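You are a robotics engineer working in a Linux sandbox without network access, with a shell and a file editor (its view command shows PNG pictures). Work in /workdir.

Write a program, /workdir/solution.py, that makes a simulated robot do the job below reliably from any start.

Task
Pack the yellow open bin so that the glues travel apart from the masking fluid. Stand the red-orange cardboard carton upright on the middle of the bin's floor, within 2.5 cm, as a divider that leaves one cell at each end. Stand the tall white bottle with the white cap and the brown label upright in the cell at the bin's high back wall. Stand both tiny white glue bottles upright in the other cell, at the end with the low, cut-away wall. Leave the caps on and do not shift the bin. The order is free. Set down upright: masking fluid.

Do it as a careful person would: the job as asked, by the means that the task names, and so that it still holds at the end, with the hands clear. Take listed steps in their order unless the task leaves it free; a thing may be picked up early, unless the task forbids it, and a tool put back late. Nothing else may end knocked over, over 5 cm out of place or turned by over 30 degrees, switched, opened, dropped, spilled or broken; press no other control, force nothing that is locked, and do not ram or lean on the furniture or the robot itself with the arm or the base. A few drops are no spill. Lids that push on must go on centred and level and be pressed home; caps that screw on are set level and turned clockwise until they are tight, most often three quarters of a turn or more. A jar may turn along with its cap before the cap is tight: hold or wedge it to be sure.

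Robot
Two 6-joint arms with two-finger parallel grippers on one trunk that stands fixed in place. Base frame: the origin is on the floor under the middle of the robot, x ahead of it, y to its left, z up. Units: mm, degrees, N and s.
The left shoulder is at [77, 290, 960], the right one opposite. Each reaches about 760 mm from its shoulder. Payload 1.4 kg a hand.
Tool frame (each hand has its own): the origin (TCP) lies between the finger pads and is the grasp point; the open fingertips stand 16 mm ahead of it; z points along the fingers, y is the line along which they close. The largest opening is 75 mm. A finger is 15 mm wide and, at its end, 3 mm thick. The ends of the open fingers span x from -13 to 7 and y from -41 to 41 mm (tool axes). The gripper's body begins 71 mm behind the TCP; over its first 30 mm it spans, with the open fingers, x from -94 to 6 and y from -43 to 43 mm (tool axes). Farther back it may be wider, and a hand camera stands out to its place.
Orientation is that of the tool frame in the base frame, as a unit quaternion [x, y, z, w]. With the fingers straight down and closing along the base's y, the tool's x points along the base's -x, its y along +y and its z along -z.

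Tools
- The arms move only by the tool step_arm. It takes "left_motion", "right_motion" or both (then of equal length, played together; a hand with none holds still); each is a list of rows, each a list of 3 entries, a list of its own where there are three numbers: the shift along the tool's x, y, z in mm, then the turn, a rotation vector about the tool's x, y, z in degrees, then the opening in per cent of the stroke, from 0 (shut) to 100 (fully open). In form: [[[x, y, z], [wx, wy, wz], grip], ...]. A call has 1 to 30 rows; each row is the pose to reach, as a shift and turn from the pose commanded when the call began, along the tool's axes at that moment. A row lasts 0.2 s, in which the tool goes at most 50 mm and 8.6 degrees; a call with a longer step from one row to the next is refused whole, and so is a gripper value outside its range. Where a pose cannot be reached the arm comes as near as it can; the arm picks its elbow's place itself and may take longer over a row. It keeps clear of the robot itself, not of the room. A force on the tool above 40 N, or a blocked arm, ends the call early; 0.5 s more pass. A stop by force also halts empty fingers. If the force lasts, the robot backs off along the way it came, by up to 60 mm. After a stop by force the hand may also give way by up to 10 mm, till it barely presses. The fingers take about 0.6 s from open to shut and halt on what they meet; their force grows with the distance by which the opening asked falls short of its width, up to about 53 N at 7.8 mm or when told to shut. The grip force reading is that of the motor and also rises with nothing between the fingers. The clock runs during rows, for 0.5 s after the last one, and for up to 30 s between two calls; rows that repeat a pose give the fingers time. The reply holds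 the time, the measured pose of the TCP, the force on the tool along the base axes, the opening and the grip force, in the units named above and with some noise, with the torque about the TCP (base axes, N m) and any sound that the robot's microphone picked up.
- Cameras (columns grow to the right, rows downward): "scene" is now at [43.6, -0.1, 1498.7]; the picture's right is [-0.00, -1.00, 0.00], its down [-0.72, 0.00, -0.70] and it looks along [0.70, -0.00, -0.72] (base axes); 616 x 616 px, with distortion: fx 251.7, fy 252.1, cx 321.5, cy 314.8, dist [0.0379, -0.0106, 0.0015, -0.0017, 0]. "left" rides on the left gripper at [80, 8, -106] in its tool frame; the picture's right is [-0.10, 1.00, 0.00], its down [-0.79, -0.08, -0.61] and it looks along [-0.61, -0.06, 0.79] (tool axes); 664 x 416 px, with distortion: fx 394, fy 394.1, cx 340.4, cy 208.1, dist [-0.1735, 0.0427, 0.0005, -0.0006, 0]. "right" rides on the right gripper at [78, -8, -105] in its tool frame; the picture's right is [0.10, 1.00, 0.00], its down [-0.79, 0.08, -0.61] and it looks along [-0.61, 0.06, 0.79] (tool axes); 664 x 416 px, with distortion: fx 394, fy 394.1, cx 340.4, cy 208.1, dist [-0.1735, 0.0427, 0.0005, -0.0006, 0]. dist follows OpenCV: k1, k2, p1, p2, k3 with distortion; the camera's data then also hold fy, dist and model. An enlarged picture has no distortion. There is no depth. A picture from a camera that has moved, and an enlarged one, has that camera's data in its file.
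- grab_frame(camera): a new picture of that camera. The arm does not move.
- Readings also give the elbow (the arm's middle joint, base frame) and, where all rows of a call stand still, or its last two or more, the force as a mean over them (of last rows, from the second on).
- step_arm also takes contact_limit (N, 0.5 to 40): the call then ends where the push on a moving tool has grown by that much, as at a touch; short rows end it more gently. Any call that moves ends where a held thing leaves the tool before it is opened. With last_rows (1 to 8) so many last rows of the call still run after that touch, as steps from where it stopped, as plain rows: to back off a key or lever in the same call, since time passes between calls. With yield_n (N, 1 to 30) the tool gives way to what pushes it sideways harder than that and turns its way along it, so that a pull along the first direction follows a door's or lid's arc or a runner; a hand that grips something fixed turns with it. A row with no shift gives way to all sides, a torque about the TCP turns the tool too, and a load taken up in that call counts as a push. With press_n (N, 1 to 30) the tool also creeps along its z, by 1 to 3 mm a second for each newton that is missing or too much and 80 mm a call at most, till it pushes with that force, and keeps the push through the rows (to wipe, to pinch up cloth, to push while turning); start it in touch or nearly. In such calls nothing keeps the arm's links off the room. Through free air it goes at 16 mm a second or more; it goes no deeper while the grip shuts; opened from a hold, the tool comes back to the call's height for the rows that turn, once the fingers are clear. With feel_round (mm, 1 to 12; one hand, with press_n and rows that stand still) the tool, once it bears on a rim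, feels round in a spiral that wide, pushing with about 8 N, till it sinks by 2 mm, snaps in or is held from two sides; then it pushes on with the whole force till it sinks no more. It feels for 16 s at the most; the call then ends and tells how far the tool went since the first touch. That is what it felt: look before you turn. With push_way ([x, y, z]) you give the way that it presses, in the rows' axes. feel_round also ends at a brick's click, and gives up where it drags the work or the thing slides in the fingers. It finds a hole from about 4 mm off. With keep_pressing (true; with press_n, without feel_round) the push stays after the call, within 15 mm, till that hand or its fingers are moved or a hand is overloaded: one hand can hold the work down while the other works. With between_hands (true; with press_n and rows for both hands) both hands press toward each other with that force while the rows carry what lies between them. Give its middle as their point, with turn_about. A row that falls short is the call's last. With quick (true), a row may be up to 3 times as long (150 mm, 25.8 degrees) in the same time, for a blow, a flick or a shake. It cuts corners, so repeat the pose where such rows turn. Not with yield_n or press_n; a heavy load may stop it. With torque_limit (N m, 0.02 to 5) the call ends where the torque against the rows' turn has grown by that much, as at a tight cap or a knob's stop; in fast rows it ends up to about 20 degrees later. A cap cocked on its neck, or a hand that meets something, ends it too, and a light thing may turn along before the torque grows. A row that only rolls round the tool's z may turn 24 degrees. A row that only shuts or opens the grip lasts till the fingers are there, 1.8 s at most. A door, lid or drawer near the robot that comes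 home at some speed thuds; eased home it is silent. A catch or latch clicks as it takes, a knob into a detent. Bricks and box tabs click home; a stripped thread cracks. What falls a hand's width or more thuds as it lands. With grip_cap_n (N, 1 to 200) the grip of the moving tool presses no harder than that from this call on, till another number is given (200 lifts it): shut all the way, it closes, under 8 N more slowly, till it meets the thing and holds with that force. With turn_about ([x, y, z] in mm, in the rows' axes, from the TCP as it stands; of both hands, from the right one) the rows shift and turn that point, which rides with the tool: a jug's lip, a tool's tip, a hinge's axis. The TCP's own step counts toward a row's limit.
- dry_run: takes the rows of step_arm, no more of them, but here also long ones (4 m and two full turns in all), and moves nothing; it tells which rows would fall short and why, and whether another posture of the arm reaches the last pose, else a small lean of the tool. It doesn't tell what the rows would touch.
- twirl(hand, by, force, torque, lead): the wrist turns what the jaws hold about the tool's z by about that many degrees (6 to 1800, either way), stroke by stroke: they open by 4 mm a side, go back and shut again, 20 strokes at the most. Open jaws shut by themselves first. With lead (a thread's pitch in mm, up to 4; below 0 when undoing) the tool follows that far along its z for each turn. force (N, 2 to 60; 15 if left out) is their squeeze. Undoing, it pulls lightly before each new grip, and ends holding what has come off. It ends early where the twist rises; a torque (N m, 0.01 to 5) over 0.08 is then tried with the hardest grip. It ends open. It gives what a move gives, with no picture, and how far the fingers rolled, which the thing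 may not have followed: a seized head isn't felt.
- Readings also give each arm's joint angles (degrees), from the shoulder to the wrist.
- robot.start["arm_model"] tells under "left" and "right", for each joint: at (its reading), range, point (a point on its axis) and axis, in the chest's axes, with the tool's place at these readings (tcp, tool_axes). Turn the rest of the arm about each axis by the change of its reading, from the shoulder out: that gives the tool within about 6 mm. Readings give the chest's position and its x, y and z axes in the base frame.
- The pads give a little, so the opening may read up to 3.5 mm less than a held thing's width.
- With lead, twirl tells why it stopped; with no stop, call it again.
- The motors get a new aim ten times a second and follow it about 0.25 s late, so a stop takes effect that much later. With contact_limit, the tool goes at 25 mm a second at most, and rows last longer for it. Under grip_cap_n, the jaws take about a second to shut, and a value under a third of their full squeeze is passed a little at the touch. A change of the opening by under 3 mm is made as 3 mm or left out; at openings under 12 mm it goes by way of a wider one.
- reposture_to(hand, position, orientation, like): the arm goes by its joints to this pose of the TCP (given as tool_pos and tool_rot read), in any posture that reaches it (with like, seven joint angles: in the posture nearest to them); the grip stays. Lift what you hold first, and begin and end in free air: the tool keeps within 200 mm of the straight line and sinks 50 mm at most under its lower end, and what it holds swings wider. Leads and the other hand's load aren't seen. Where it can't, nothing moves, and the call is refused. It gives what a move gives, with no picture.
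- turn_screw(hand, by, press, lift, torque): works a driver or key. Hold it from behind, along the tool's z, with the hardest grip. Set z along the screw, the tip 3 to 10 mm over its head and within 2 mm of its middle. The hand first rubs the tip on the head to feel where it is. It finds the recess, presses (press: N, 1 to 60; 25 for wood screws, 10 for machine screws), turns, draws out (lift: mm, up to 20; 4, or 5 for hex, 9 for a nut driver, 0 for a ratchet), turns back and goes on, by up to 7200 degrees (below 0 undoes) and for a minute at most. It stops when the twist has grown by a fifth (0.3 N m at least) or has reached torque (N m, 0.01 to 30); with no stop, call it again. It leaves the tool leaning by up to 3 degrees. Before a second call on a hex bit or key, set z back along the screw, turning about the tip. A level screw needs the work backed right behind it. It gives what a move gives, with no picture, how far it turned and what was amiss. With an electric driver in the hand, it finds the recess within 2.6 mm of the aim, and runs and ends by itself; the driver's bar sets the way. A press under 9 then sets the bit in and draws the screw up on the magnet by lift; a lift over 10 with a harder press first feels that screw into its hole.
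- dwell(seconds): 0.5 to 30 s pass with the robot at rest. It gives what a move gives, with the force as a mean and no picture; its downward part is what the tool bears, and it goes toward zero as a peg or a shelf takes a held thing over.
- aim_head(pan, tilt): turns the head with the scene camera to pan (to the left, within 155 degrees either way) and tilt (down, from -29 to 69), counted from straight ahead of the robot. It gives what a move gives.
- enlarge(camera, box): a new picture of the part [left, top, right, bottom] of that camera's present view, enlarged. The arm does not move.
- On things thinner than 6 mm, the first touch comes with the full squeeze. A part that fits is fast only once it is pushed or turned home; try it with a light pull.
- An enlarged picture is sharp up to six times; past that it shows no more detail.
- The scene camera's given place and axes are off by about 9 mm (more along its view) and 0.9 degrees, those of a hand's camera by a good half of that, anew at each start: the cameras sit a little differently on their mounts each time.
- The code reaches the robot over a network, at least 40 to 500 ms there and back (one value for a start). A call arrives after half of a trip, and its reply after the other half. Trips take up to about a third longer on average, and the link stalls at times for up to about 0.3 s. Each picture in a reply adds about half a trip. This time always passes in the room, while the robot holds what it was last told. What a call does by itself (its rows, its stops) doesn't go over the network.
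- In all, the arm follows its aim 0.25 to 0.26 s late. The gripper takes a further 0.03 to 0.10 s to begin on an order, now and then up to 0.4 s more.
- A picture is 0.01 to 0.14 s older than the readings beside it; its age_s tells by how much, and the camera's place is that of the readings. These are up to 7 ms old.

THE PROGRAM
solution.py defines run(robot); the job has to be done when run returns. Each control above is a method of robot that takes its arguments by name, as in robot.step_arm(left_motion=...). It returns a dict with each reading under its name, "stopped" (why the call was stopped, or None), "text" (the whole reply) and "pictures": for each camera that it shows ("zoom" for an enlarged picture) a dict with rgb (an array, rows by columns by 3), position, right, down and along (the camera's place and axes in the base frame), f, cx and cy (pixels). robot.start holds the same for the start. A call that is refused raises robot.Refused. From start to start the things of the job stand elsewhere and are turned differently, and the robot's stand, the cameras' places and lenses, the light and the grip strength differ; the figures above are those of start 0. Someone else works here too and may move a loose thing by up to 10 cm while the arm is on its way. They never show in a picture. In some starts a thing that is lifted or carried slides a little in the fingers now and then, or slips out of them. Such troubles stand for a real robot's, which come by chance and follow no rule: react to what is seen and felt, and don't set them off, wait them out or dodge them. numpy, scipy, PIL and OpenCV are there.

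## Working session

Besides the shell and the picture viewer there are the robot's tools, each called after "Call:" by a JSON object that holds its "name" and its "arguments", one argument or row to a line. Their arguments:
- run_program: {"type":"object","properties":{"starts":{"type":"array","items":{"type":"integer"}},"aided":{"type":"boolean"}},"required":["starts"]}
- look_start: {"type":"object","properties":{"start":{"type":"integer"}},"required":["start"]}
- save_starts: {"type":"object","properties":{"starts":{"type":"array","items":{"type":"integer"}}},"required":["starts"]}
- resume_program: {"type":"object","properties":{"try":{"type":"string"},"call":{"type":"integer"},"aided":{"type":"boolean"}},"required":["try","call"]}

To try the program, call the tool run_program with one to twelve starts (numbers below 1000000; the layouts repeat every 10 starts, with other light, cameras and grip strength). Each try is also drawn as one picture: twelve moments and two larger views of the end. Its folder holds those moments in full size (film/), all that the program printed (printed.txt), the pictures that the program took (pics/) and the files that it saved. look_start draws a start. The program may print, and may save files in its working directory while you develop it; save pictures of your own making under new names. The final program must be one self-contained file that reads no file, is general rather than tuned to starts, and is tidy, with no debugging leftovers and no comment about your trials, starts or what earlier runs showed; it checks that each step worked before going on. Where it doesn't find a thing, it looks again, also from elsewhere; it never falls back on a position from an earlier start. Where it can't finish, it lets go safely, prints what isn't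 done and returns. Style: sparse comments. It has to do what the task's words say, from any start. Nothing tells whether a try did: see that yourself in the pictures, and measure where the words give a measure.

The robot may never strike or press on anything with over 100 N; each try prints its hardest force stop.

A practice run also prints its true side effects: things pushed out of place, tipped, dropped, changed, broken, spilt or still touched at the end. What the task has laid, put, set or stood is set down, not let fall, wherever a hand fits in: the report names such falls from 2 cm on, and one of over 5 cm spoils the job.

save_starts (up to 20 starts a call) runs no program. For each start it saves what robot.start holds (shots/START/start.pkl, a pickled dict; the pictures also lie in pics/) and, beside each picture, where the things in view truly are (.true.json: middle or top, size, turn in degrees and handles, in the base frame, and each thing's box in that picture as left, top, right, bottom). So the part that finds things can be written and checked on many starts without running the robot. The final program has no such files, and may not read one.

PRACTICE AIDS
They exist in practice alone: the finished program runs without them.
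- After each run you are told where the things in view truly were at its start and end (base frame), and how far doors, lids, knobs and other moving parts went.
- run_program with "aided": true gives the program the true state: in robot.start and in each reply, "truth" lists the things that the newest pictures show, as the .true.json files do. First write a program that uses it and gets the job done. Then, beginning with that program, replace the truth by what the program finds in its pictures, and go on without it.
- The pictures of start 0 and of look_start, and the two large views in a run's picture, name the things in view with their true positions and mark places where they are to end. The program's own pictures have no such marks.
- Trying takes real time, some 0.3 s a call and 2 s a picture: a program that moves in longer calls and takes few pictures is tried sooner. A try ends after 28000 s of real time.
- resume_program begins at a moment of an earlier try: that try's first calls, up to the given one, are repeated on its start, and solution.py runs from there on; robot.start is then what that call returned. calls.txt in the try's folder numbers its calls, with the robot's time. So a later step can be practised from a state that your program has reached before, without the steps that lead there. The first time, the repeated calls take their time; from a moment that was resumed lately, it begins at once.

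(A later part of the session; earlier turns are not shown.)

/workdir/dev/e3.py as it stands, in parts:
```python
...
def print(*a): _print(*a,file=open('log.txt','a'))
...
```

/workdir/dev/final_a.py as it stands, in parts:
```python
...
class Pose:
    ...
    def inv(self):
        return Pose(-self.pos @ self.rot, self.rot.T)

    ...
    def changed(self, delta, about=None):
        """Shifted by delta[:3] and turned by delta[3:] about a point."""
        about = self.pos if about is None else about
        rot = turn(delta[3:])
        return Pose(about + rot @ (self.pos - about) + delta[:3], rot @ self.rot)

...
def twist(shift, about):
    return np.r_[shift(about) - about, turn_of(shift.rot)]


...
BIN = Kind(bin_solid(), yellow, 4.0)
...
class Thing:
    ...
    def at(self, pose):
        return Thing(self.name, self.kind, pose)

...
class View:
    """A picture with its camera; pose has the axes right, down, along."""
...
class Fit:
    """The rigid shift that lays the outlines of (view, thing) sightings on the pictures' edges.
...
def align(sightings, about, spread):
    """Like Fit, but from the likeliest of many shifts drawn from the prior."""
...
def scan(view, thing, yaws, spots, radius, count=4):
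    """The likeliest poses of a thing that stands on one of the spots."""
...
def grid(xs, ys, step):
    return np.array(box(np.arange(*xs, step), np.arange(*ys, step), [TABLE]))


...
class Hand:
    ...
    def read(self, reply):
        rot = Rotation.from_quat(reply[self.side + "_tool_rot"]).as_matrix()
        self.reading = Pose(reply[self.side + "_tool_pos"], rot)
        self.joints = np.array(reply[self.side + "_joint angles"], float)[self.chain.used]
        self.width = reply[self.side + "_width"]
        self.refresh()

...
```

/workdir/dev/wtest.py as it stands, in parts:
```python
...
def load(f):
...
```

Call:
{"name": "run_program", "arguments": {
  "starts": [48,49,50,51,52,53]
}}

```text
start 48: the program ran to its end; ended at 246 s after 179 calls; force stops 0; side effects: none; picture: runs/021_start48/film.png
truly, at the start (base frame, mm): putty carton middle [491.0, -291.0, 802.0], turned -70.0 degrees; parts bin top [440.0, 0.0, 744.0], turned 180.0 degrees; masking fluid bottle middle [566.0, -161.0, 842.0], turned 2.0 degrees; glue bottle middle [408.0, 174.0, 762.0], turned -90.0 degrees; glue bottle middle [434.0, 234.0, 762.0], turned -90.0 degrees; lid middle [408.0, 174.0, 784.0], turned -90.0 degrees; lid middle [434.0, 234.0, 784.0], turned -90.0 degrees; parts bin middle [440.0, 0.0, 802.0], turned 180.0 degrees; cool button middle [523.0, 144.0, 770.0], slid to -0.0 (shut 0.0, open 3.0); preheat button middle [526.0, 168.0, 770.0], slid to -0.0 (shut 0.0, open 3.0); print button middle [528.0, 192.0, 770.0], slid to -0.0 (shut 0.0, open 3.0); hex driver middle [485.0, 314.0, 750.0], turned 54.0 degrees; print head middle [647.0, 231.0, 1011.0], slid to -0.0 (shut -90.0, open 30.0); needle file middle [571.0, 8.0,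 745.0], turned 96.0 degrees; left rear truck wheel middle [404.0, 469.0, 793.0], turned to 0.0 degrees (shut 0.0, open 360.0); light bar switch middle [562.0, 354.0, 765.0], turned to 12.0 degrees (shut -12.0, open 12.0)
truly, at the end (base frame, mm): putty carton middle [438.0, 4.0, 806.0], turned -90.0 degrees; masking fluid bottle middle [443.0, -64.0, 846.0], turned 66.0 degrees; glue bottle middle [428.0, 87.0, 766.0], turned 172.0 degrees; glue bottle middle [447.0, 57.0, 766.0], turned -172.0 degrees; left rear truck wheel middle [404.0, 469.0, 793.0], turned to 0.0 degrees (shut 0.0, open 360.0); truck body shell middle [500.0, 617.0, 892.0], turned -90.0 degrees; battery pack middle [478.0, 610.0, 834.0], turned -90.0 degrees; long nose pliers middle [426.0, 533.0, 744.0], turned -90.0 degrees; hex driver middle [485.0, 314.0, 750.0], turned 54.0 degrees; print head middle [647.0, 231.0, 1011.0], slid to -0.0 (shut -90.0, open 30.0); truck power switch middle [557.0, 588.0, 837.0], turned to -12.0 degrees (shut -12.0, open 12.0); lid middle [443.0, -64.0, 934.0], turned 66.0 degrees; light bar switch middle [562.0, 354.0, 765.0], turned to 12.0 degrees (shut -12.0, open 12.0); model truck middle [500.0, 641.0, 834.0], turned -90.0 degrees; right rear truck wheel middle [596.0, 469.0, 793.0], turned to 0.0 degrees (shut 0.0, open 360.0)
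truly, parts that move: cool button slides from 0 (shut) to 3 (open) mm: -0 at the start, -0 to -0 on the way, -0 at the end; preheat button slides from 0 (shut) to 3 (open) mm: -0 at the start, -0 to -0 on the way, -0 at the end; print button slides from 0 (shut) to 3 (open) mm: -0 at the start, -0 to -0 on the way, -0 at the end; print head slides from -90 (shut) to 30 (open) mm: -0 at the start, -0 to -0 on the way, -0 at the end; left rear truck wheel turns from 0 (shut) to 360 (open) degrees: 0 at the start, 0 to 0 on the way, 0 at the end; light bar switch turns from -12 (shut) to 12 (open) degrees: 12 at the start, 12 to 12 on the way, 12 at the end; long nose pliers handle turns from -4 (shut) to 24 (open) degrees: 0 at the start, 0 to 0 on the way, 0 at the end; right rear truck wheel turns from 0 (shut) to 360 (open) degrees: 0 at the start, 0 to 0 on the way, 0 at the end
the bin is packed

start 49: the program ran to its end; ended at 298 s after 193 calls; force stops 0; side effects: none; picture: runs/021_start49/film.png
truly, at the start (base frame, mm): putty carton middle [432.0, -231.0, 802.0], turned 8.0 degrees; parts bin top [397.0, 45.0, 744.0], turned -176.0 degrees; masking fluid bottle middle [487.0, -156.0, 842.0], turned -89.0 degrees; glue bottle middle [358.0, 224.0, 762.0], turned -90.0 degrees; glue bottle middle [384.0, 284.0, 762.0], turned -90.0 degrees; lid middle [358.0, 224.0, 784.0], turned -90.0 degrees; lid middle [487.0, -156.0, 930.0], turned -89.0 degrees; lid middle [384.0, 284.0, 784.0], turned -90.0 degrees; cool button middle [473.0, 194.0, 770.0], slid to -0.0 (shut 0.0, open 3.0); parts bin middle [397.0, 45.0, 802.0], turned -176.0 degrees; preheat button middle [476.0, 218.0, 770.0], slid to -0.0 (shut 0.0, open 3.0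); print button middle [478.0, 242.0, 770.0], slid to -0.0 (shut 0.0, open 3.0); printer power switch middle [485.0, 156.0, 765.0], turned to 12.0 degrees (shut -12.0, open 12.0); hex driver middle [435.0, 364.0, 750.0], turned 54.0 degrees; print head middle [597.0, 281.0, 1011.0], slid to -0.0 (shut -90.0, open 30.0); cordless drill middle [625.0, -101.0, 870.0], turned -123.0 degrees
truly, at the end (base frame, mm): putty carton middle [397.0, 52.0, 806.0], turned 5.0 degrees; masking fluid bottle middle [403.0, -19.0, 846.0], turned -23.0 degrees; glue bottle middle [401.0, 134.0, 766.0], turned 173.0 degrees; glue bottle middle [385.0, 100.0, 766.0], turned -164.0 degrees; left rear truck wheel middle [354.0, 519.0, 793.0], turned to 0.0 degrees (shut 0.0, open 360.0); truck body shell middle [450.0, 667.0, 892.0], turned -90.0 degrees; print head middle [597.0, 281.0, 1011.0], slid to -0.0 (shut -90.0, open 30.0); battery pack middle [428.0, 660.0, 834.0], turned -90.0 degrees; hex driver middle [436.0, 363.0, 750.0], turned 54.0 degrees; printer gantry middle [657.0, 342.0, 1022.0], slid to -0.0 (shut -158.0, open 60.0); long nose pliers middle [376.0, 583.0, 744.0], turned -90.0 degrees; filament tube middle [656.0, 296.0, 1077.0]; head cable middle [658.0, 283.0, 1080.0]; truck power switch middle [507.0, 638.0, 837.0], turned to -12.0 degrees (shut -12.0, open 12.0); light bar switch middle [512.0, 404.0, 765.0], turned to 12.0 degrees (shut -12.0, open 12.0); right rear truck wheel middle [546.0, 519.0, 793.0], turned to 0.0 degrees (shut 0.0, open 360.0)
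truly, parts that move: cool button slides from 0 (shut) to 3 (open) mm: -0 at the start, -0 to -0 on the way, -0 at the end; preheat button slides from 0 (shut) to 3 (open) mm: -0 at the start, -0 to -0 on the way, -0 at the end; print button slides from 0 (shut) to 3 (open) mm: -0 at the start, -0 to -0 on the way, -0 at the end; printer power switch turns from -12 (shut) to 12 (open) degrees: 12 at the start, 12 to 12 on the way, 12 at the end; print head slides from -90 (shut) to 30 (open) mm: -0 at the start, -0 to -0 on the way, -0 at the end; left rear truck wheel turns from 0 (shut) to 360 (open) degrees: 0 at the start, 0 to 0 on the way, 0 at the end; drill chuck turns from 0 (shut) to 360 (open) degrees: -0 at the start, -0 to -0 on the way, -0 at the end; printer gantry slides from -158 (shut) to 60 (open) mm: -0 at the start, -0 to -0 on the way, -0 at the end
the bin is packed

start 50: the program ran to its end; ended at 263 s after 179 calls; force stops 0; side effects: none; picture: runs/021_start50/film.png
truly, at the start (base frame, mm): putty carton middle [429.0, -310.0, 802.0], turned -17.0 degrees; parts bin top [440.0, -50.0, 744.0], turned 180.0 degrees; masking fluid bottle middle [533.0, -225.0, 842.0], turned -96.0 degrees; glue bottle middle [408.0, 124.0, 762.0], turned -90.0 degrees; glue bottle middle [434.0, 184.0, 762.0], turned -90.0 degrees; lid middle [408.0, 124.0, 784.0], turned -90.0 degrees; lid middle [533.0, -225.0, 930.0], turned -96.0 degrees; lid middle [434.0, 184.0, 784.0], turned -90.0 degrees; parts bin middle [440.0, -50.0, 802.0], turned 180.0 degrees; cool button middle [523.0, 94.0, 770.0], slid to -0.0 (shut 0.0, open 3.0); preheat button middle [526.0, 118.0, 770.0], slid to -0.0 (shut 0.0, open 3.0); print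 button middle [528.0, 142.0, 770.0], slid to -0.0 (shut 0.0, open 3.0); hex driver middle [485.0, 264.0, 750.0], turned 54.0 degrees; cordless drill middle [675.0, -201.0, 870.0], turned -123.0 degrees; print head middle [647.0, 181.0, 1011.0], slid to -0.0 (shut -90.0, open 30.0); left rear truck wheel middle [404.0, 419.0, 793.0], turned to 0.0 degrees (shut 0.0, open 360.0)
truly, at the end (base frame, mm): putty carton middle [440.0, -47.0, 806.0], turned 0.0 degrees; masking fluid bottle middle [444.0, -118.0, 846.0], turned -49.0 degrees; glue bottle middle [428.0, 37.0, 766.0], turned 173.0 degrees; glue bottle middle [451.0, 4.0, 766.0], turned -168.0 degrees; left rear truck wheel middle [404.0, 419.0, 793.0], turned to 0.0 degrees (shut 0.0, open 360.0); truck body shell middle [500.0, 567.0, 892.0], turned -90.0 degrees; battery pack middle [478.0, 560.0, 834.0], turned -90.0 degrees; lid middle [444.0, -118.0, 934.0], turned -49.0 degrees; long nose pliers middle [426.0, 483.0, 744.0], turned -90.0 degrees; truck power switch middle [557.0, 538.0, 837.0], turned to -12.0 degrees (shut -12.0, open 12.0); model truck middle [500.0, 591.0, 834.0], turned -90.0 degrees; hex driver middle [485.0, 264.0, 750.0], turned 54.0 degrees; right rear truck wheel middle [596.0, 419.0, 793.0], turned to 0.0 degrees (shut 0.0, open 360.0); print head middle [647.0, 181.0, 1011.0], slid to -0.0 (shut -90.0, open 30.0)
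truly, parts that move: cool button slides from 0 (shut) to 3 (open) mm: -0 at the start, -0 to -0 on the way, -0 at the end; preheat button slides from 0 (shut) to 3 (open) mm: -0 at the start, -0 to -0 on the way, -0 at the end; print button slides from 0 (shut) to 3 (open) mm: -0 at the start, -0 to -0 on the way, -0 at the end; print head slides from -90 (shut) to 30 (open) mm: -0 at the start, -0 to -0 on the way, -0 at the end; left rear truck wheel turns from 0 (shut) to 360 (open) degrees: 0 at the start, 0 to 0 on the way, 0 at the end; drill chuck turns from 0 (shut) to 360 (open) degrees: -0 at the start, -0 to -0 on the way, -0 at the end; long nose pliers handle turns from -4 (shut) to 24 (open) degrees: 0 at the start, 0 to 0 on the way, 0 at the end; right rear truck wheel turns from 0 (shut) to 360 (open) degrees: 0 at the start, 0 to 0 on the way, 0 at the end
the bin is packed

start 51: the program ran to its end; ended at 198 s after 164 calls; force stops 0; side effects: none; picture: runs/021_start51/film.png
truly, at the start (base frame, mm): putty carton middle [433.0, -232.0, 802.0], turned -117.0 degrees; parts bin top [440.0, -50.0, 744.0], turned 180.0 degrees; masking fluid bottle middle [557.0, -257.0, 842.0], turned 89.0 degrees; glue bottle middle [408.0, 124.0, 762.0], turned -90.0 degrees; glue bottle middle [434.0, 184.0, 762.0], turned -90.0 degrees; lid middle [408.0, 124.0, 784.0], turned -90.0 degrees; lid middle [434.0, 184.0, 784.0], turned -90.0 degrees; lid middle [557.0, -257.0, 930.0], turned 89.0 degrees; parts bin middle [440.0, -50.0, 802.0], turned 180.0 degrees; hex driver middle [485.0, 264.0, 750.0], turned 54.0 degrees; preheat button middle [526.0, 118.0, 770.0], slid to -0.0 (shut 0.0, open 3.0); cool button middle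 [523.0, 94.0, 770.0], slid to -0.0 (shut 0.0, open 3.0); print button middle [528.0, 142.0, 770.0], slid to -0.0 (shut 0.0, open 3.0); printer power switch middle [535.0, 56.0, 765.0], turned to 12.0 degrees (shut -12.0, open 12.0); cordless drill middle [675.0, -201.0, 870.0], turned -123.0 degrees; left rear truck wheel middle [404.0, 419.0, 793.0], turned to 0.0 degrees (shut 0.0, open 360.0)
truly, at the end (base frame, mm): putty carton middle [440.0, -43.0, 806.0], turned -180.0 degrees; masking fluid bottle middle [444.0, -114.0, 846.0], turned 157.0 degrees; glue bottle middle [428.0, 36.0, 766.0], turned 172.0 degrees; glue bottle middle [449.0, 6.0, 766.0], turned -172.0 degrees; left rear truck wheel middle [404.0, 419.0, 793.0], turned to 0.0 degrees (shut 0.0, open 360.0); truck body shell middle [500.0, 567.0, 892.0], turned -90.0 degrees; battery pack middle [478.0, 560.0, 834.0], turned -90.0 degrees; lid middle [444.0, -114.0, 934.0], turned 157.0 degrees; long nose pliers middle [426.0, 483.0, 744.0], turned -90.0 degrees; truck power switch middle [557.0, 538.0, 837.0], turned to -12.0 degrees (shut -12.0, open 12.0); model truck middle [500.0, 591.0, 834.0], turned -90.0 degrees; hex driver middle [485.0, 264.0, 750.0], turned 54.0 degrees; right rear truck wheel middle [596.0, 419.0, 793.0], turned to 0.0 degrees (shut 0.0, open 360.0)
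truly, parts that move: preheat button slides from 0 (shut) to 3 (open) mm: -0 at the start, -0 to -0 on the way, -0 at the end; cool button slides from 0 (shut) to 3 (open) mm: -0 at the start, -0 to -0 on the way, -0 at the end; print button slides from 0 (shut) to 3 (open) mm: -0 at the start, -0 to -0 on the way, -0 at the end; printer power switch turns from -12 (shut) to 12 (open) degrees: 12 at the start, 12 to 12 on the way, 12 at the end; left rear truck wheel turns from 0 (shut) to 360 (open) degrees: 0 at the start, 0 to 0 on the way, 0 at the end; drill trigger slides from 0 (shut) to 8 (open) mm: -0 at the start, -0 to -0 on the way, -0 at the end; drill chuck turns from 0 (shut) to 360 (open) degrees: -0 at the start, -0 to -0 on the way, -0 at the end; right rear truck wheel turns from 0 (shut) to 360 (open) degrees: 0 at the start, 0 to 0 on the way, 0 at the end
the bin is packed

start 52: the program ran to its end; ended at 199 s after 174 calls; force stops 0; side effects: none; picture: runs/021_start52/film.png
truly, at the start (base frame, mm): putty carton middle [403.0, -349.0, 802.0], turned -119.0 degrees; parts bin top [390.0, -50.0, 744.0], turned 180.0 degrees; masking fluid bottle middle [516.0, -155.0, 842.0], turned -90.0 degrees; glue bottle middle [358.0, 124.0, 762.0], turned -90.0 degrees; glue bottle middle [384.0, 184.0, 762.0], turned -90.0 degrees; lid middle [516.0, -155.0, 930.0], turned -90.0 degrees; lid middle [358.0, 124.0, 784.0], turned -90.0 degrees; parts bin middle [390.0, -50.0, 802.0], turned 180.0 degrees; lid middle [384.0, 184.0, 784.0], turned -90.0 degrees; cordless drill middle [625.0, -201.0, 870.0], turned -123.0 degrees; drill trigger middle [637.0, -183.0, 888.0], slid to -0.0 (shut 0.0, open 8.0); cool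 button middle [473.0, 94.0, 770.0], slid to -0.0 (shut 0.0, open 3.0); preheat button middle [476.0, 118.0, 770.0], slid to -0.0 (shut 0.0, open 3.0); print button middle [478.0, 142.0, 770.0], slid to -0.0 (shut 0.0, open 3.0); hex driver middle [435.0, 264.0, 750.0], turned 54.0 degrees; print head middle [597.0, 181.0, 1011.0], slid to -0.0 (shut -90.0, open 30.0)
truly, at the end (base frame, mm): putty carton middle [389.0, -44.0, 806.0], turned -90.0 degrees; masking fluid bottle middle [395.0, -111.0, 846.0], turned -46.0 degrees; glue bottle middle [375.0, 39.0, 766.0], turned 172.0 degrees; glue bottle middle [400.0, 8.0, 766.0], turned -172.0 degrees; truck body shell middle [450.0, 567.0, 892.0], turned -90.0 degrees; left rear truck wheel middle [354.0, 419.0, 793.0], turned to 0.0 degrees (shut 0.0, open 360.0); battery pack middle [428.0, 560.0, 834.0], turned -90.0 degrees; lid middle [395.0, -111.0, 934.0], turned -46.0 degrees; truck power switch middle [507.0, 538.0, 837.0], turned to -12.0 degrees (shut -12.0, open 12.0); long nose pliers middle [376.0, 483.0, 744.0], turned -90.0 degrees; model truck middle [450.0, 591.0, 834.0], turned -90.0 degrees; fine paint brush middle [467.0, 461.0, 743.0], turned -116.0 degrees; right rear truck wheel middle [546.0, 419.0, 793.0], turned to 0.0 degrees (shut 0.0, open 360.0); fine paint brush middle [492.0, 436.0, 743.0], turned -120.0 degrees; fine paint brush middle [502.0, 408.0, 743.0], turned -119.0 degrees; print head middle [597.0, 181.0, 1011.0], slid to -0.0 (shut -90.0, open 30.0)
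truly, parts that move: drill trigger slides from 0 (shut) to 8 (open) mm: -0 at the start, -0 to -0 on the way, -0 at the end; cool button slides from 0 (shut) to 3 (open) mm: -0 at the start, -0 to -0 on the way, -0 at the end; preheat button slides from 0 (shut) to 3 (open) mm: -0 at the start, -0 to -0 on the way, -0 at the end; print button slides from 0 (shut) to 3 (open) mm: -0 at the start, -0 to -0 on the way, -0 at the end; print head slides from -90 (shut) to 30 (open) mm: -0 at the start, -0 to -0 on the way, -0 at the end; drill chuck turns from 0 (shut) to 360 (open) degrees: -0 at the start, -0 to -0 on the way, -0 at the end; left rear truck wheel turns from 0 (shut) to 360 (open) degrees: 0 at the start, 0 to 0 on the way, 0 at the end; long nose pliers handle turns from -4 (shut) to 24 (open) degrees: 0 at the start, 0 to 0 on the way, 0 at the end
the bin is packed

start 53: the program ran to its end; ended at 244 s after 178 calls; force stops 0; side effects: none; picture: runs/021_start53/film.png
truly, at the start (base frame, mm): putty carton middle [496.0, -180.0, 802.0], turned 17.0 degrees; parts bin top [432.0, 76.0, 744.0], turned -180.0 degrees; masking fluid bottle middle [566.0, -55.0, 842.0], turned -90.0 degrees; glue bottle middle [408.0, 224.0, 762.0], turned -90.0 degrees; glue bottle middle [434.0, 284.0, 762.0], turned -90.0 degrees; lid middle [408.0, 224.0, 784.0], turned -90.0 degrees; lid middle [434.0, 284.0, 784.0], turned -90.0 degrees; parts bin middle [432.0, 76.0, 802.0], turned -180.0 degrees; hex driver middle [485.0, 364.0, 750.0], turned 54.0 degrees; preheat button middle [526.0, 218.0, 770.0], slid to -0.0 (shut 0.0, open 3.0); print button middle [528.0, 242.0, 770.0], slid to -0.0 (shut 0.0, open 3.0); cool button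 middle [523.0, 194.0, 770.0], slid to -0.0 (shut 0.0, open 3.0); print head middle [647.0, 281.0, 1011.0], slid to -0.0 (shut -90.0, open 30.0); left rear truck wheel middle [404.0, 519.0, 793.0], turned to 0.0 degrees (shut 0.0, open 360.0); pleated test print middle [688.0, 262.0, 913.0], turned -89.0 degrees; lid middle [566.0, -55.0, 930.0], turned -90.0 degrees
truly, at the end (base frame, mm): putty carton middle [432.0, 81.0, 806.0], turned 0.0 degrees; masking fluid bottle middle [438.0, 14.0, 846.0], turned -32.0 degrees; glue bottle middle [422.0, 162.0, 766.0], turned 91.0 degrees; glue bottle middle [442.0, 130.0, 766.0], turned -172.0 degrees; left rear truck wheel middle [404.0, 519.0, 793.0], turned to 0.0 degrees (shut 0.0, open 360.0); truck body shell middle [500.0, 667.0, 892.0], turned -90.0 degrees; print head middle [647.0, 281.0, 1011.0], slid to -0.0 (shut -90.0, open 30.0); hex driver middle [485.0, 364.0, 750.0], turned 54.0 degrees; lid middle [422.0, 162.0, 788.0], turned 91.0 degrees; battery pack middle [478.0, 660.0, 834.0], turned -90.0 degrees; lid middle [442.0, 130.0, 788.0], turned -172.0 degrees; printer gantry middle [707.0, 342.0, 1022.0], slid to -0.0 (shut -158.0, open 60.0); filament tube middle [706.0, 296.0, 1077.0]
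truly, parts that move: preheat button slides from 0 (shut) to 3 (open) mm: -0 at the start, -0 to -0 on the way, -0 at the end; print button slides from 0 (shut) to 3 (open) mm: -0 at the start, -0 to -0 on the way, -0 at the end; cool button slides from 0 (shut) to 3 (open) mm: -0 at the start, -0 to -0 on the way, -0 at the end; print head slides from -90 (shut) to 30 (open) mm: -0 at the start, -0 to -0 on the way, -0 at the end; left rear truck wheel turns from 0 (shut) to 360 (open) degrees: 0 at the start, 0 to 0 on the way, 0 at the end; truck power switch turns from -12 (shut) to 12 (open) degrees: -12 at the start, -12 to -12 on the way, -12 at the end; printer gantry slides from -158 (shut) to 60 (open) mm: -0 at the start, -0 to -0 on the way, -0 at the end; light bar switch turns from -12 (shut) to 12 (open) degrees: 12 at the start, 12 to 12 on the way, 12 at the end
the bin is packed
```

Call:
{"name": "run_program", "arguments": {
  "starts": [54,55,56,57,58,59]
}}

```text
start 54: the program ran to its end; ended at 218 s after 189 calls; force stops 0; side effects: none; picture: runs/022_start54/film.png
truly, at the start (base frame, mm): putty carton middle [517.0, -239.0, 802.0], turned -105.0 degrees; parts bin top [440.0, 0.0, 744.0], turned 180.0 degrees; masking fluid bottle middle [559.0, -123.0, 842.0], turned -2.0 degrees; glue bottle middle [408.0, 174.0, 762.0], turned -90.0 degrees; glue bottle middle [434.0, 234.0, 762.0], turned -90.0 degrees; lid middle [408.0, 174.0, 784.0], turned -90.0 degrees; lid middle [434.0, 234.0, 784.0], turned -90.0 degrees; parts bin middle [440.0, 0.0, 802.0], turned 180.0 degrees; cool button middle [523.0, 144.0, 770.0], slid to -0.0 (shut 0.0, open 3.0); preheat button middle [526.0, 168.0, 770.0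], slid to -0.0 (shut 0.0, open 3.0); print button middle [528.0, 192.0, 770.0], slid to -0.0 (shut 0.0, open 3.0); hex driver middle [485.0, 314.0, 750.0], turned 54.0 degrees; print head middle [647.0, 231.0, 1011.0], slid to -0.0 (shut -90.0, open 30.0); needle file middle [571.0, 8.0, 745.0], turned 96.0 degrees; lid middle [559.0, -123.0, 930.0], turned -2.0 degrees; left rear truck wheel middle [404.0, 469.0, 793.0], turned to 0.0 degrees (shut 0.0, open 360.0)
truly, at the end (base frame, mm): putty carton middle [435.0, 4.0, 806.0], turned -90.0 degrees; masking fluid bottle middle [446.0, -61.0, 846.0], turned 47.0 degrees; glue bottle middle [429.0, 87.0, 766.0], turned 170.0 degrees; glue bottle middle [451.0, 55.0, 766.0], turned -169.0 degrees; left rear truck wheel middle [404.0, 469.0, 793.0], turned to 0.0 degrees (shut 0.0, open 360.0); truck body shell middle [500.0, 617.0, 892.0], turned -90.0 degrees; battery pack middle [478.0, 610.0, 834.0], turned -90.0 degrees; lid middle [446.0, -61.0, 934.0], turned 47.0 degrees; truck power switch middle [557.0, 588.0, 837.0], turned to -12.0 degrees (shut -12.0, open 12.0); hex driver middle [484.0, 314.0, 750.0], turned 54.0 degrees; model truck middle [500.0, 641.0, 834.0], turned -90.0 degrees; print head middle [647.0, 231.0, 1011.0], slid to -0.0 (shut -90.0, open 30.0); right rear truck wheel middle [596.0, 469.0, 793.0], turned to 0.0 degrees (shut 0.0, open 360.0); light bar switch middle [562.0, 354.0, 765.0], turned to 12.0 degrees (shut -12.0, open 12.0)
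truly, parts that move: cool button slides from 0 (shut) to 3 (open) mm: -0 at the start, -0 to -0 on the way, -0 at the end; preheat button slides from 0 (shut) to 3 (open) mm: -0 at the start, -0 to -0 on the way, -0 at the end; print button slides from 0 (shut) to 3 (open) mm: -0 at the start, -0 to -0 on the way, -0 at the end; print head slides from -90 (shut) to 30 (open) mm: -0 at the start, -0 to -0 on the way, -0 at the end; left rear truck wheel turns from 0 (shut) to 360 (open) degrees: 0 at the start, 0 to 0 on the way, 0 at the end; long nose pliers handle turns from -4 (shut) to 24 (open) degrees: 0 at the start, 0 to 0 on the way, 0 at the end; light bar switch turns from -12 (shut) to 12 (open) degrees: 12 at the start, 12 to 12 on the way, 12 at the end; right rear truck wheel turns from 0 (shut) to 360 (open) degrees: 0 at the start, 0 to 0 on the way, 0 at the end
the bin is packed

start 55: the program ran to its end; ended at 221 s after 192 calls; force stops 0; side effects: none; picture: runs/022_start55/film.png
truly, at the start (base frame, mm): putty carton middle [489.0, -226.0, 802.0], turned -1.0 degrees; parts bin top [476.0, -4.0, 744.0], turned -178.0 degrees; masking fluid bottle middle [606.0, -214.0, 842.0], turned 156.0 degrees; glue bottle middle [458.0, 174.0, 762.0], turned -90.0 degrees; lid middle [458.0, 174.0, 784.0], turned -90.0 degrees; parts bin middle [476.0, -4.0, 802.0], turned -178.0 degrees; cool button middle [573.0, 144.0, 770.0], slid to -0.0 (shut 0.0, open 3.0); preheat button middle [576.0, 168.0, 770.0], slid to -0.0 (shut 0.0, open 3.0); print button middle [578.0, 192.0, 770.0], slid to -0.0 (shut 0.0, open 3.0); hex driver middle [535.0, 314.0, 750.0], turned 54.0 degrees; lid middle [606.0, -214.0, 930.0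], turned 156.0 degrees
truly, at the end (base frame, mm): putty carton middle [475.0, 1.0, 806.0], turned 3.0 degrees; masking fluid bottle middle [483.0, -67.0, 846.0], turned -137.0 degrees; glue bottle middle [456.0, 84.0, 766.0], turned 172.0 degrees; glue bottle middle [484.0, 52.0, 766.0], turned -164.0 degrees; left rear truck wheel middle [454.0, 469.0, 793.0], turned to 0.0 degrees (shut 0.0, open 360.0); truck body shell middle [550.0, 617.0, 892.0], turned -90.0 degrees; battery pack middle [528.0, 610.0, 834.0], turned -90.0 degrees; long nose pliers middle [476.0, 533.0, 744.0], turned -90.0 degrees; lid middle [483.0, -67.0, 934.0], turned -137.0 degrees; hex driver middle [536.0, 312.0, 750.0], turned 54.0 degrees; truck power switch middle [607.0, 588.0, 837.0], turned to -12.0 degrees (shut -12.0, open 12.0)
truly, parts that move: cool button slides from 0 (shut) to 3 (open) mm: -0 at the start, -0 to -0 on the way, -0 at the end; preheat button slides from 0 (shut) to 3 (open) mm: -0 at the start, -0 to -0 on the way, -0 at the end; print button slides from 0 (shut) to 3 (open) mm: -0 at the start, -0 to -0 on the way, -0 at the end; left rear truck wheel turns from 0 (shut) to 360 (open) degrees: 0 at the start, 0 to 0 on the way, 0 at the end; print head slides from -90 (shut) to 30 (open) mm: -0 at the start, -0 to -0 on the way, -0 at the end; light bar switch turns from -12 (shut) to 12 (open) degrees: 12 at the start, 12 to 12 on the way, 12 at the end; print bed slides from -30 (shut) to 110 (open) mm: 0 at the start, 0 to 0 on the way, 0 at the end; printer power switch turns from -12 (shut) to 12 (open) degrees: 12 at the start, 12 to 12 on the way, 12 at the end
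the bin is packed

start 56: the program ran to its end; ended at 228 s after 179 calls; force stops 0; side effects: none; picture: runs/022_start56/film.png
truly, at the start (base frame, mm): putty carton middle [459.0, -228.0, 802.0], turned -4.0 degrees; parts bin top [440.0, 50.0, 744.0], turned -180.0 degrees; masking fluid bottle middle [532.0, -123.0, 842.0], turned 176.0 degrees; glue bottle middle [408.0, 224.0, 762.0], turned -90.0 degrees; glue bottle middle [434.0, 284.0, 762.0], turned -90.0 degrees; lid middle [408.0, 224.0, 784.0], turned -90.0 degrees; lid middle [434.0, 284.0, 784.0], turned -90.0 degrees; parts bin middle [440.0, 50.0, 802.0], turned -180.0 degrees; cool button middle [523.0, 194.0, 770.0], slid to -0.0 (shut 0.0, open 3.0); preheat button middle [526.0, 218.0, 770.0], slid to -0.0 (shut 0.0, open 3.0); print button middle [528.0, 242.0, 770.0], slid to -0.0 (shut 0.0, open 3.0); hex driver middle [485.0, 364.0, 750.0], turned 54.0 degrees; print head middle [647.0, 281.0, 1011.0], slid to -0.0 (shut -90.0, open 30.0); lid middle [532.0, -123.0, 930.0], turned 176.0 degrees; needle file middle [571.0, 58.0, 745.0], turned 96.0 degrees; left rear truck wheel middle [404.0, 519.0, 793.0], turned to 0.0 degrees (shut 0.0, open 360.0)
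truly, at the end (base frame, mm): putty carton middle [440.0, 55.0, 806.0], turned 0.0 degrees; masking fluid bottle middle [443.0, -11.0, 846.0], turned -129.0 degrees; glue bottle middle [432.0, 138.0, 766.0], turned 172.0 degrees; glue bottle middle [450.0, 106.0, 766.0], turned -172.0 degrees; left rear truck wheel middle [404.0, 519.0, 793.0], turned to 0.0 degrees (shut 0.0, open 360.0); truck body shell middle [500.0, 667.0, 892.0], turned -90.0 degrees; battery pack middle [478.0, 660.0, 834.0], turned -90.0 degrees; long nose pliers middle [426.0, 583.0, 744.0], turned -90.0 degrees; hex driver middle [485.0, 364.0, 750.0], turned 54.0 degrees; print head middle [647.0, 281.0, 1011.0], slid to -0.0 (shut -90.0, open 30.0); truck power switch middle [556.0, 638.0, 837.0], turned to -12.0 degrees (shut -12.0, open 12.0); light bar switch middle [562.0, 404.0, 765.0], turned to 12.0 degrees (shut -12.0, open 12.0); printer gantry middle [707.0, 342.0, 1022.0], slid to -0.0 (shut -158.0, open 60.0); right rear truck wheel middle [596.0, 519.0, 793.0], turned to 0.0 degrees (shut 0.0, open 360.0)
truly, parts that move: cool button slides from 0 (shut) to 3 (open) mm: -0 at the start, -0 to -0 on the way, -0 at the end; preheat button slides from 0 (shut) to 3 (open) mm: -0 at the start, -0 to -0 on the way, -0 at the end; print button slides from 0 (shut) to 3 (open) mm: -0 at the start, -0 to -0 on the way, -0 at the end; print head slides from -90 (shut) to 30 (open) mm: -0 at the start, -0 to -0 on the way, -0 at the end; left rear truck wheel turns from 0 (shut) to 360 (open) degrees: 0 at the start, 0 to 0 on the way, 0 at the end; light bar switch turns from -12 (shut) to 12 (open) degrees: 12 at the start, 12 to 12 on the way, 12 at the end; printer gantry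 slides from -158 (shut) to 60 (open) mm: -0 at the start, -0 to -0 on the way, -0 at the end; truck power switch turns from -12 (shut) to 12 (open) degrees: -12 at the start, -12 to -12 on the way, -12 at the end
the bin is packed

start 57: the program ran to its end; ended at 259 s after 179 calls; force stops 0; side effects: none; picture: runs/022_start57/film.png
truly, at the start (base frame, mm): putty carton middle [470.0, -345.0, 802.0], turned 110.0 degrees; parts bin top [440.0, -50.0, 744.0], turned 180.0 degrees; masking fluid bottle middle [550.0, -215.0, 842.0], turned 95.0 degrees; glue bottle middle [408.0, 124.0, 762.0], turned -90.0 degrees; glue bottle middle [434.0, 184.0, 762.0], turned -90.0 degrees; lid middle [408.0, 124.0, 784.0], turned -90.0 degrees; lid middle [434.0, 184.0, 784.0], turned -90.0 degrees; parts bin middle [440.0, -50.0, 802.0], turned 180.0 degrees; cool button middle [523.0, 94.0, 770.0], slid to -0.0 (shut 0.0, open 3.0); preheat button middle [526.0, 118.0, 770.0], slid to -0.0 (shut 0.0, open 3.0); print button middle [528.0, 142.0, 770.0], slid to -0.0 (shut 0.0, open 3.0); hex driver middle [485.0, 264.0, 750.0], turned 54.0 degrees; printer power switch middle [535.0, 56.0, 765.0], turned to 12.0 degrees (shut -12.0, open 12.0); print head middle [647.0, 181.0, 1011.0], slid to -0.0 (shut -90.0, open 30.0); left rear truck wheel middle [404.0, 419.0, 793.0], turned to 0.0 degrees (shut 0.0, open 360.0); light bar switch middle [562.0, 304.0, 765.0], turned to 12.0 degrees (shut -12.0, open 12.0)
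truly, at the end (base frame, mm): putty carton middle [441.0, -48.0, 806.0], turned 90.0 degrees; masking fluid bottle middle [446.0, -114.0, 846.0], turned 170.0 degrees; glue bottle middle [425.0, 37.0, 766.0], turned 180.0 degrees; glue bottle middle [445.0, 6.0, 766.0], turned -172.0 degrees; left rear truck wheel middle [404.0, 419.0, 793.0], turned to 0.0 degrees (shut 0.0, open 360.0); truck body shell middle [500.0, 567.0, 892.0], turned -90.0 degrees; battery pack middle [478.0, 560.0, 834.0], turned -90.0 degrees; lid middle [446.0, -114.0, 934.0], turned 170.0 degrees; truck power switch middle [557.0, 538.0, 837.0], turned to -12.0 degrees (shut -12.0, open 12.0); model truck middle [500.0, 591.0, 834.0], turned -90.0 degrees; hex driver middle [485.0, 264.0, 750.0], turned 54.0 degrees; right rear truck wheel middle [596.0, 419.0, 793.0], turned to 0.0 degrees (shut 0.0, open 360.0); print head middle [647.0, 181.0, 1011.0], slid to -0.0 (shut -90.0, open 30.0); fine paint brush middle [552.0, 408.0, 743.0], turned -119.0 degrees
truly, parts that move: cool button slides from 0 (shut) to 3 (open) mm: -0 at the start, -0 to -0 on the way, -0 at the end; preheat button slides from 0 (shut) to 3 (open) mm: -0 at the start, -0 to -0 on the way, -0 at the end; print button slides from 0 (shut) to 3 (open) mm: -0 at the start, -0 to -0 on the way, -0 at the end; printer power switch turns from -12 (shut) to 12 (open) degrees: 12 at the start, 12 to 12 on the way, 12 at the end; print head slides from -90 (shut) to 30 (open) mm: -0 at the start, -0 to -0 on the way, -0 at the end; left rear truck wheel turns from 0 (shut) to 360 (open) degrees: 0 at the start, 0 to 0 on the way, 0 at the end; light bar switch turns from -12 (shut) to 12 (open) degrees: 12 at the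 start, 12 to 12 on the way, 12 at the end; right rear truck wheel turns from 0 (shut) to 360 (open) degrees: 0 at the start, 0 to 0 on the way, 0 at the end
the bin is packed

start 58: the program ran to its end; ended at 311 s after 251 calls; force stops 0; side effects: none; picture: runs/022_start58/film.png
truly, at the start (base frame, mm): putty carton middle [491.0, -291.0, 802.0], turned -70.0 degrees; parts bin top [440.0, 0.0, 744.0], turned 180.0 degrees; masking fluid bottle middle [566.0, -161.0, 842.0], turned 2.0 degrees; glue bottle middle [408.0, 174.0, 762.0], turned -90.0 degrees; glue bottle middle [434.0, 234.0, 762.0], turned -90.0 degrees; lid middle [408.0, 174.0, 784.0], turned -90.0 degrees; lid middle [434.0, 234.0, 784.0], turned -90.0 degrees; parts bin middle [440.0, 0.0, 802.0], turned 180.0 degrees; cool button middle [523.0, 144.0, 770.0], slid to -0.0 (shut 0.0, open 3.0); preheat button middle [526.0, 168.0, 770.0], slid to -0.0 (shut 0.0, open 3.0); print button middle [528.0, 192.0, 770.0], slid to -0.0 (shut 0.0, open 3.0); hex driver middle [485.0, 314.0, 750.0], turned 54.0 degrees; print head middle [647.0, 231.0, 1011.0], slid to -0.0 (shut -90.0, open 30.0); left rear truck wheel middle [404.0, 469.0, 793.0], turned to 0.0 degrees (shut 0.0, open 360.0); lid middle [566.0, -161.0, 930.0], turned 2.0 degrees; light bar switch middle [562.0, 354.0, 765.0], turned to 12.0 degrees (shut -12.0, open 12.0)
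truly, at the end (base frame, mm): putty carton middle [438.0, 3.0, 806.0], turned -91.0 degrees; masking fluid bottle middle [443.0, -63.0, 846.0], turned 75.0 degrees; glue bottle middle [429.0, 86.0, 766.0], turned 172.0 degrees; glue bottle middle [448.0, 56.0, 766.0], turned -172.0 degrees; left rear truck wheel middle [404.0, 469.0, 793.0], turned to 0.0 degrees (shut 0.0, open 360.0); truck body shell middle [500.0, 617.0, 892.0], turned -90.0 degrees; battery pack middle [478.0, 610.0, 834.0], turned -90.0 degrees; long nose pliers middle [426.0, 533.0, 744.0], turned -90.0 degrees; hex driver middle [485.0, 314.0, 750.0], turned 54.0 degrees; truck power switch middle [557.0, 588.0, 837.0], turned to -12.0 degrees (shut -12.0, open 12.0); print head middle [647.0, 231.0, 1011.0], slid to -0.0 (shut -90.0, open 30.0); lid middle [443.0, -63.0, 934.0], turned 75.0 degrees; model truck middle [500.0, 641.0, 834.0], turned -90.0 degrees; light bar switch middle [562.0, 354.0, 765.0], turned to 12.0 degrees (shut -12.0, open 12.0)
truly, parts that move: cool button slides from 0 (shut) to 3 (open) mm: -0 at the start, -0 to -0 on the way, -0 at the end; preheat button slides from 0 (shut) to 3 (open) mm: -0 at the start, -0 to -0 on the way, -0 at the end; print button slides from 0 (shut) to 3 (open) mm: -0 at the start, -0 to -0 on the way, -0 at the end; print head slides from -90 (shut) to 30 (open) mm: -0 at the start, -0 to -0 on the way, -0 at the end; left rear truck wheel turns from 0 (shut) to 360 (open) degrees: 0 at the start, 0 to 0 on the way, 0 at the end; light bar switch turns from -12 (shut) to 12 (open) degrees: 12 at the start, 12 to 12 on the way, 12 at the end; long nose pliers handle turns from -4 (shut) to 24 (open) degrees: 0 at the start,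 0 to 0 on the way, 0 at the end; truck power switch turns from -12 (shut) to 12 (open) degrees: -12 at the start, -12 to -12 on the way, -12 at the end
the masking fluid is not in the fingers
the masking fluid is not in the fingers
the bin is packed

start 59: the program ran to its end; ended at 202 s after 175 calls; force stops 0; side effects: none; picture: runs/022_start59/film.png
truly, at the start (base frame, mm): putty carton middle [432.0, -231.0, 802.0], turned 8.0 degrees; parts bin top [397.0, 45.0, 744.0], turned -176.0 degrees; masking fluid bottle middle [487.0, -156.0, 842.0], turned -89.0 degrees; glue bottle middle [358.0, 224.0, 762.0], turned -90.0 degrees; glue bottle middle [384.0, 284.0, 762.0], turned -90.0 degrees; lid middle [358.0, 224.0, 784.0], turned -90.0 degrees; lid middle [384.0, 284.0, 784.0], turned -90.0 degrees; cool button middle [473.0, 194.0, 770.0], slid to -0.0 (shut 0.0, open 3.0); preheat button middle [476.0, 218.0, 770.0], slid to -0.0 (shut 0.0, open 3.0); parts bin middle [397.0, 45.0, 802.0], turned -176.0 degrees; print button middle [478.0, 242.0, 770.0], slid to -0.0 (shut 0.0, open 3.0); printer power switch middle [485.0, 156.0, 765.0], turned to 12.0 degrees (shut -12.0, open 12.0); hex driver middle [435.0, 364.0, 750.0], turned 54.0 degrees; needle file middle [521.0, 58.0, 745.0], turned 96.0 degrees; pleated test print middle [638.0, 262.0, 913.0], turned -89.0 degrees; print bed middle [630.0, 266.0, 826.0], slid to 0.0 (shut -30.0, open 110.0)
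truly, at the end (base frame, mm): putty carton middle [397.0, 52.0, 806.0], turned 5.0 degrees; masking fluid bottle middle [406.0, -17.0, 846.0], turned -20.0 degrees; glue bottle middle [379.0, 130.0, 766.0], turned 173.0 degrees; glue bottle middle [402.0, 102.0, 766.0], turned -165.0 degrees; left rear truck wheel middle [354.0, 519.0, 793.0], turned to 0.0 degrees (shut 0.0, open 360.0); truck body shell middle [450.0, 667.0, 892.0], turned -90.0 degrees; print head middle [597.0, 281.0, 1011.0], slid to -0.0 (shut -90.0, open 30.0); battery pack middle [428.0, 660.0, 834.0], turned -90.0 degrees; hex driver middle [435.0, 364.0, 750.0], turned 54.0 degrees; long nose pliers middle [376.0, 583.0, 744.0], turned -90.0 degrees; printer gantry middle [657.0, 342.0, 1022.0], slid to -0.0 (shut -158.0, open 60.0); truck power switch middle [507.0, 638.0, 837.0], turned to -12.0 degrees (shut -12.0, open 12.0); filament tube middle [656.0, 296.0, 1077.0]; light bar switch middle [512.0, 404.0, 765.0], turned to 12.0 degrees (shut -12.0, open 12.0); head cable middle [658.0, 283.0, 1080.0]; right rear truck wheel middle [546.0, 519.0, 793.0], turned to 0.0 degrees (shut 0.0, open 360.0)
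truly, parts that move: cool button slides from 0 (shut) to 3 (open) mm: -0 at the start, -0 to -0 on the way, -0 at the end; preheat button slides from 0 (shut) to 3 (open) mm: -0 at the start, -0 to -0 on the way, -0 at the end; print button slides from 0 (shut) to 3 (open) mm: -0 at the start, -0 to -0 on the way, -0 at the end; printer power switch turns from -12 (shut) to 12 (open) degrees: 12 at the start, 12 to 12 on the way, 12 at the end; print bed slides from -30 (shut) to 110 (open) mm: 0 at the start, 0 to 0 on the way, 0 at the end; left rear truck wheel turns from 0 (shut) to 360 (open) degrees: 0 at the start, 0 to 0 on the way, 0 at the end; printer gantry slides from -158 (shut) to 60 (open) mm: -0 at the start, -0 to -0 on the way, -0 at the end; light bar switch turns from -12 (shut) to 12 (open) degrees: 12 at the start, 12 to 12 on the way, 12 at the end
the bin is packed
```

```bash
cd /workdir/dev; cat > t23.py <<'E'
import sys, glob, json, numpy as np, cv2
from PIL import Image
S={}; exec(open('final_a.py').read(), S); globals().update({k:v for k,v in S.items() if not k.startswith('__')})
def view(p):
    d=json.load(open(p[:-3]+'json')); d['rgb']=np.array(Image.open(p).convert('RGB')); return View(d)
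tiles=[]
for run in sorted(sum((glob.glob(f'../runs/{r}_start*') for r in sys.argv[1:]),[])):
    pics=sorted(glob.glob(run+'/pics/*.png')); z=[p for p in pics if 'zoom' in p]
    whole=view([p for p in pics if 'scene' in p][1]); b=Thing('bin',BIN)
    g=scan(whole,b,range(0,360,8),grid((250,750),(-450,450),10),2)[0]
    first,last=view(z[1]),view(z[-5])
    fit,pose=max(((align([(first,b.at(p))],g.middle,[12,12,6,.6,.6,5]),p) for p in [g.pose.changed([0,0,0,0,0,y]) for y in (0,180)]),key=lambda x:x[0].merit)
    b.pose=fit.shift@pose
    f=[Fit([(v,b)],b.middle,[4,4,.01,.01,.01,2],10) for v in (first,last)]
    d=twist(f[1].shift@f[0].shift.inv(),b.middle)
    print(run[8:], 'bin shift mm',d[:2].round(1),'turn',d[5].round(2),'support',[round(float(x.support),2) for x in f])
    im=cv2.imread(z[-5]); h=im.shape[0]; im=cv2.resize(im[int(.08*h):int(.8*h),int(.1*h):int(.9*h)],(390,351)); cv2.putText(im,run[17:],(4,24),0,.8,(255,0,255),2); tiles.append(im)
cv2.imwrite('m0.png',np.vstack([np.hstack(tiles[i:i+4]) for i in range(0,len(tiles),4)]))
E
python t23.py 021 022; cat moves.py
```

```text
021_start48 bin shift mm [ 0. -0.] turn 0.05 support [0.73, 0.71]
021_start49 bin shift mm [ 0. -0.] turn 0.03 support [0.8, 0.77]
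021_start50 bin shift mm [-0.  -0.1] turn 0.07 support [0.74, 0.71]
021_start51 bin shift mm [ 0.  -0.1] turn 0.06 support [0.72, 0.7]
021_start52 bin shift mm [ 0.  -0.1] turn -0.01 support [0.77, 0.75]
021_start53 bin shift mm [-0.  0.] turn -0.02 support [0.87, 0.83]
022_start54 bin shift mm [ 0.  -0.1] turn -0.09 support [0.77, 0.74]
022_start55 bin shift mm [ 0.1 -0. ] turn 0.06 support [0.82, 0.8]
022_start56 bin shift mm [-0.  -0.1] turn 0.02 support [0.85, 0.8]
022_start57 bin shift mm [ 0.1 -0. ] turn 0.03 support [0.81, 0.76]
022_start58 bin shift mm [ 0.  -0.1] turn -0.0 support [0.81, 0.78]
022_start59 bin shift mm [ 0.1 -0.1] turn 0.03 support [0.77, 0.75]
from lib import *
# any change of a resting thing's true place that the hand did not make
for run in sys.argv[1:]:
    st,calls=load_rec(run); known={}; held=False
    def things(o):
        T=o.get('truth') or []; T=T.get('things',[]) if isinstance(T,dict) else T
        return [t for t in T if 'centre' in t]
    for t in things(st): known.setdefault(t['name'],[]).append(np.array(t['centre']))
    seen=set()
    for i,(n,kw,o) in enumerate(calls):
        if n=='step_arm':
            side='left' if 'left_motion' in kw else 'right'
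            if 'grip_cap_n' in kw: held=True
            elif kw[side+'_motion'][-1][2]>0 and held: held=False; fresh=True; known['_rel']=[np.array(o[side+'_tool_pos'])]
            tool=np.array(o[side+'_tool_pos'])
        for t in things(o):
            k=t['name']; c=np.array(t['centre'])
            if k=='lid': continue
            if k not in known or (k=='glue bottle' and len(known[k])<2): known.setdefault(k,[]).append(c); continue
            d=min(np.linalg.norm(c-p) for p in known[k])
            if d>2.5:
                mine=k in('putty carton','masking fluid bottle','glue bottle') and (held and np.linalg.norm((c-tool)[:2])<45 or '_rel' in known and np.linalg.norm((c-known['_rel'][0])[:2])<30)
                if not mine: print(run,i,k,'moved',round(d,1),'to',c,'tilt',t.get('tilt'),'tool',tool.round())
                known[k].append(c)
```

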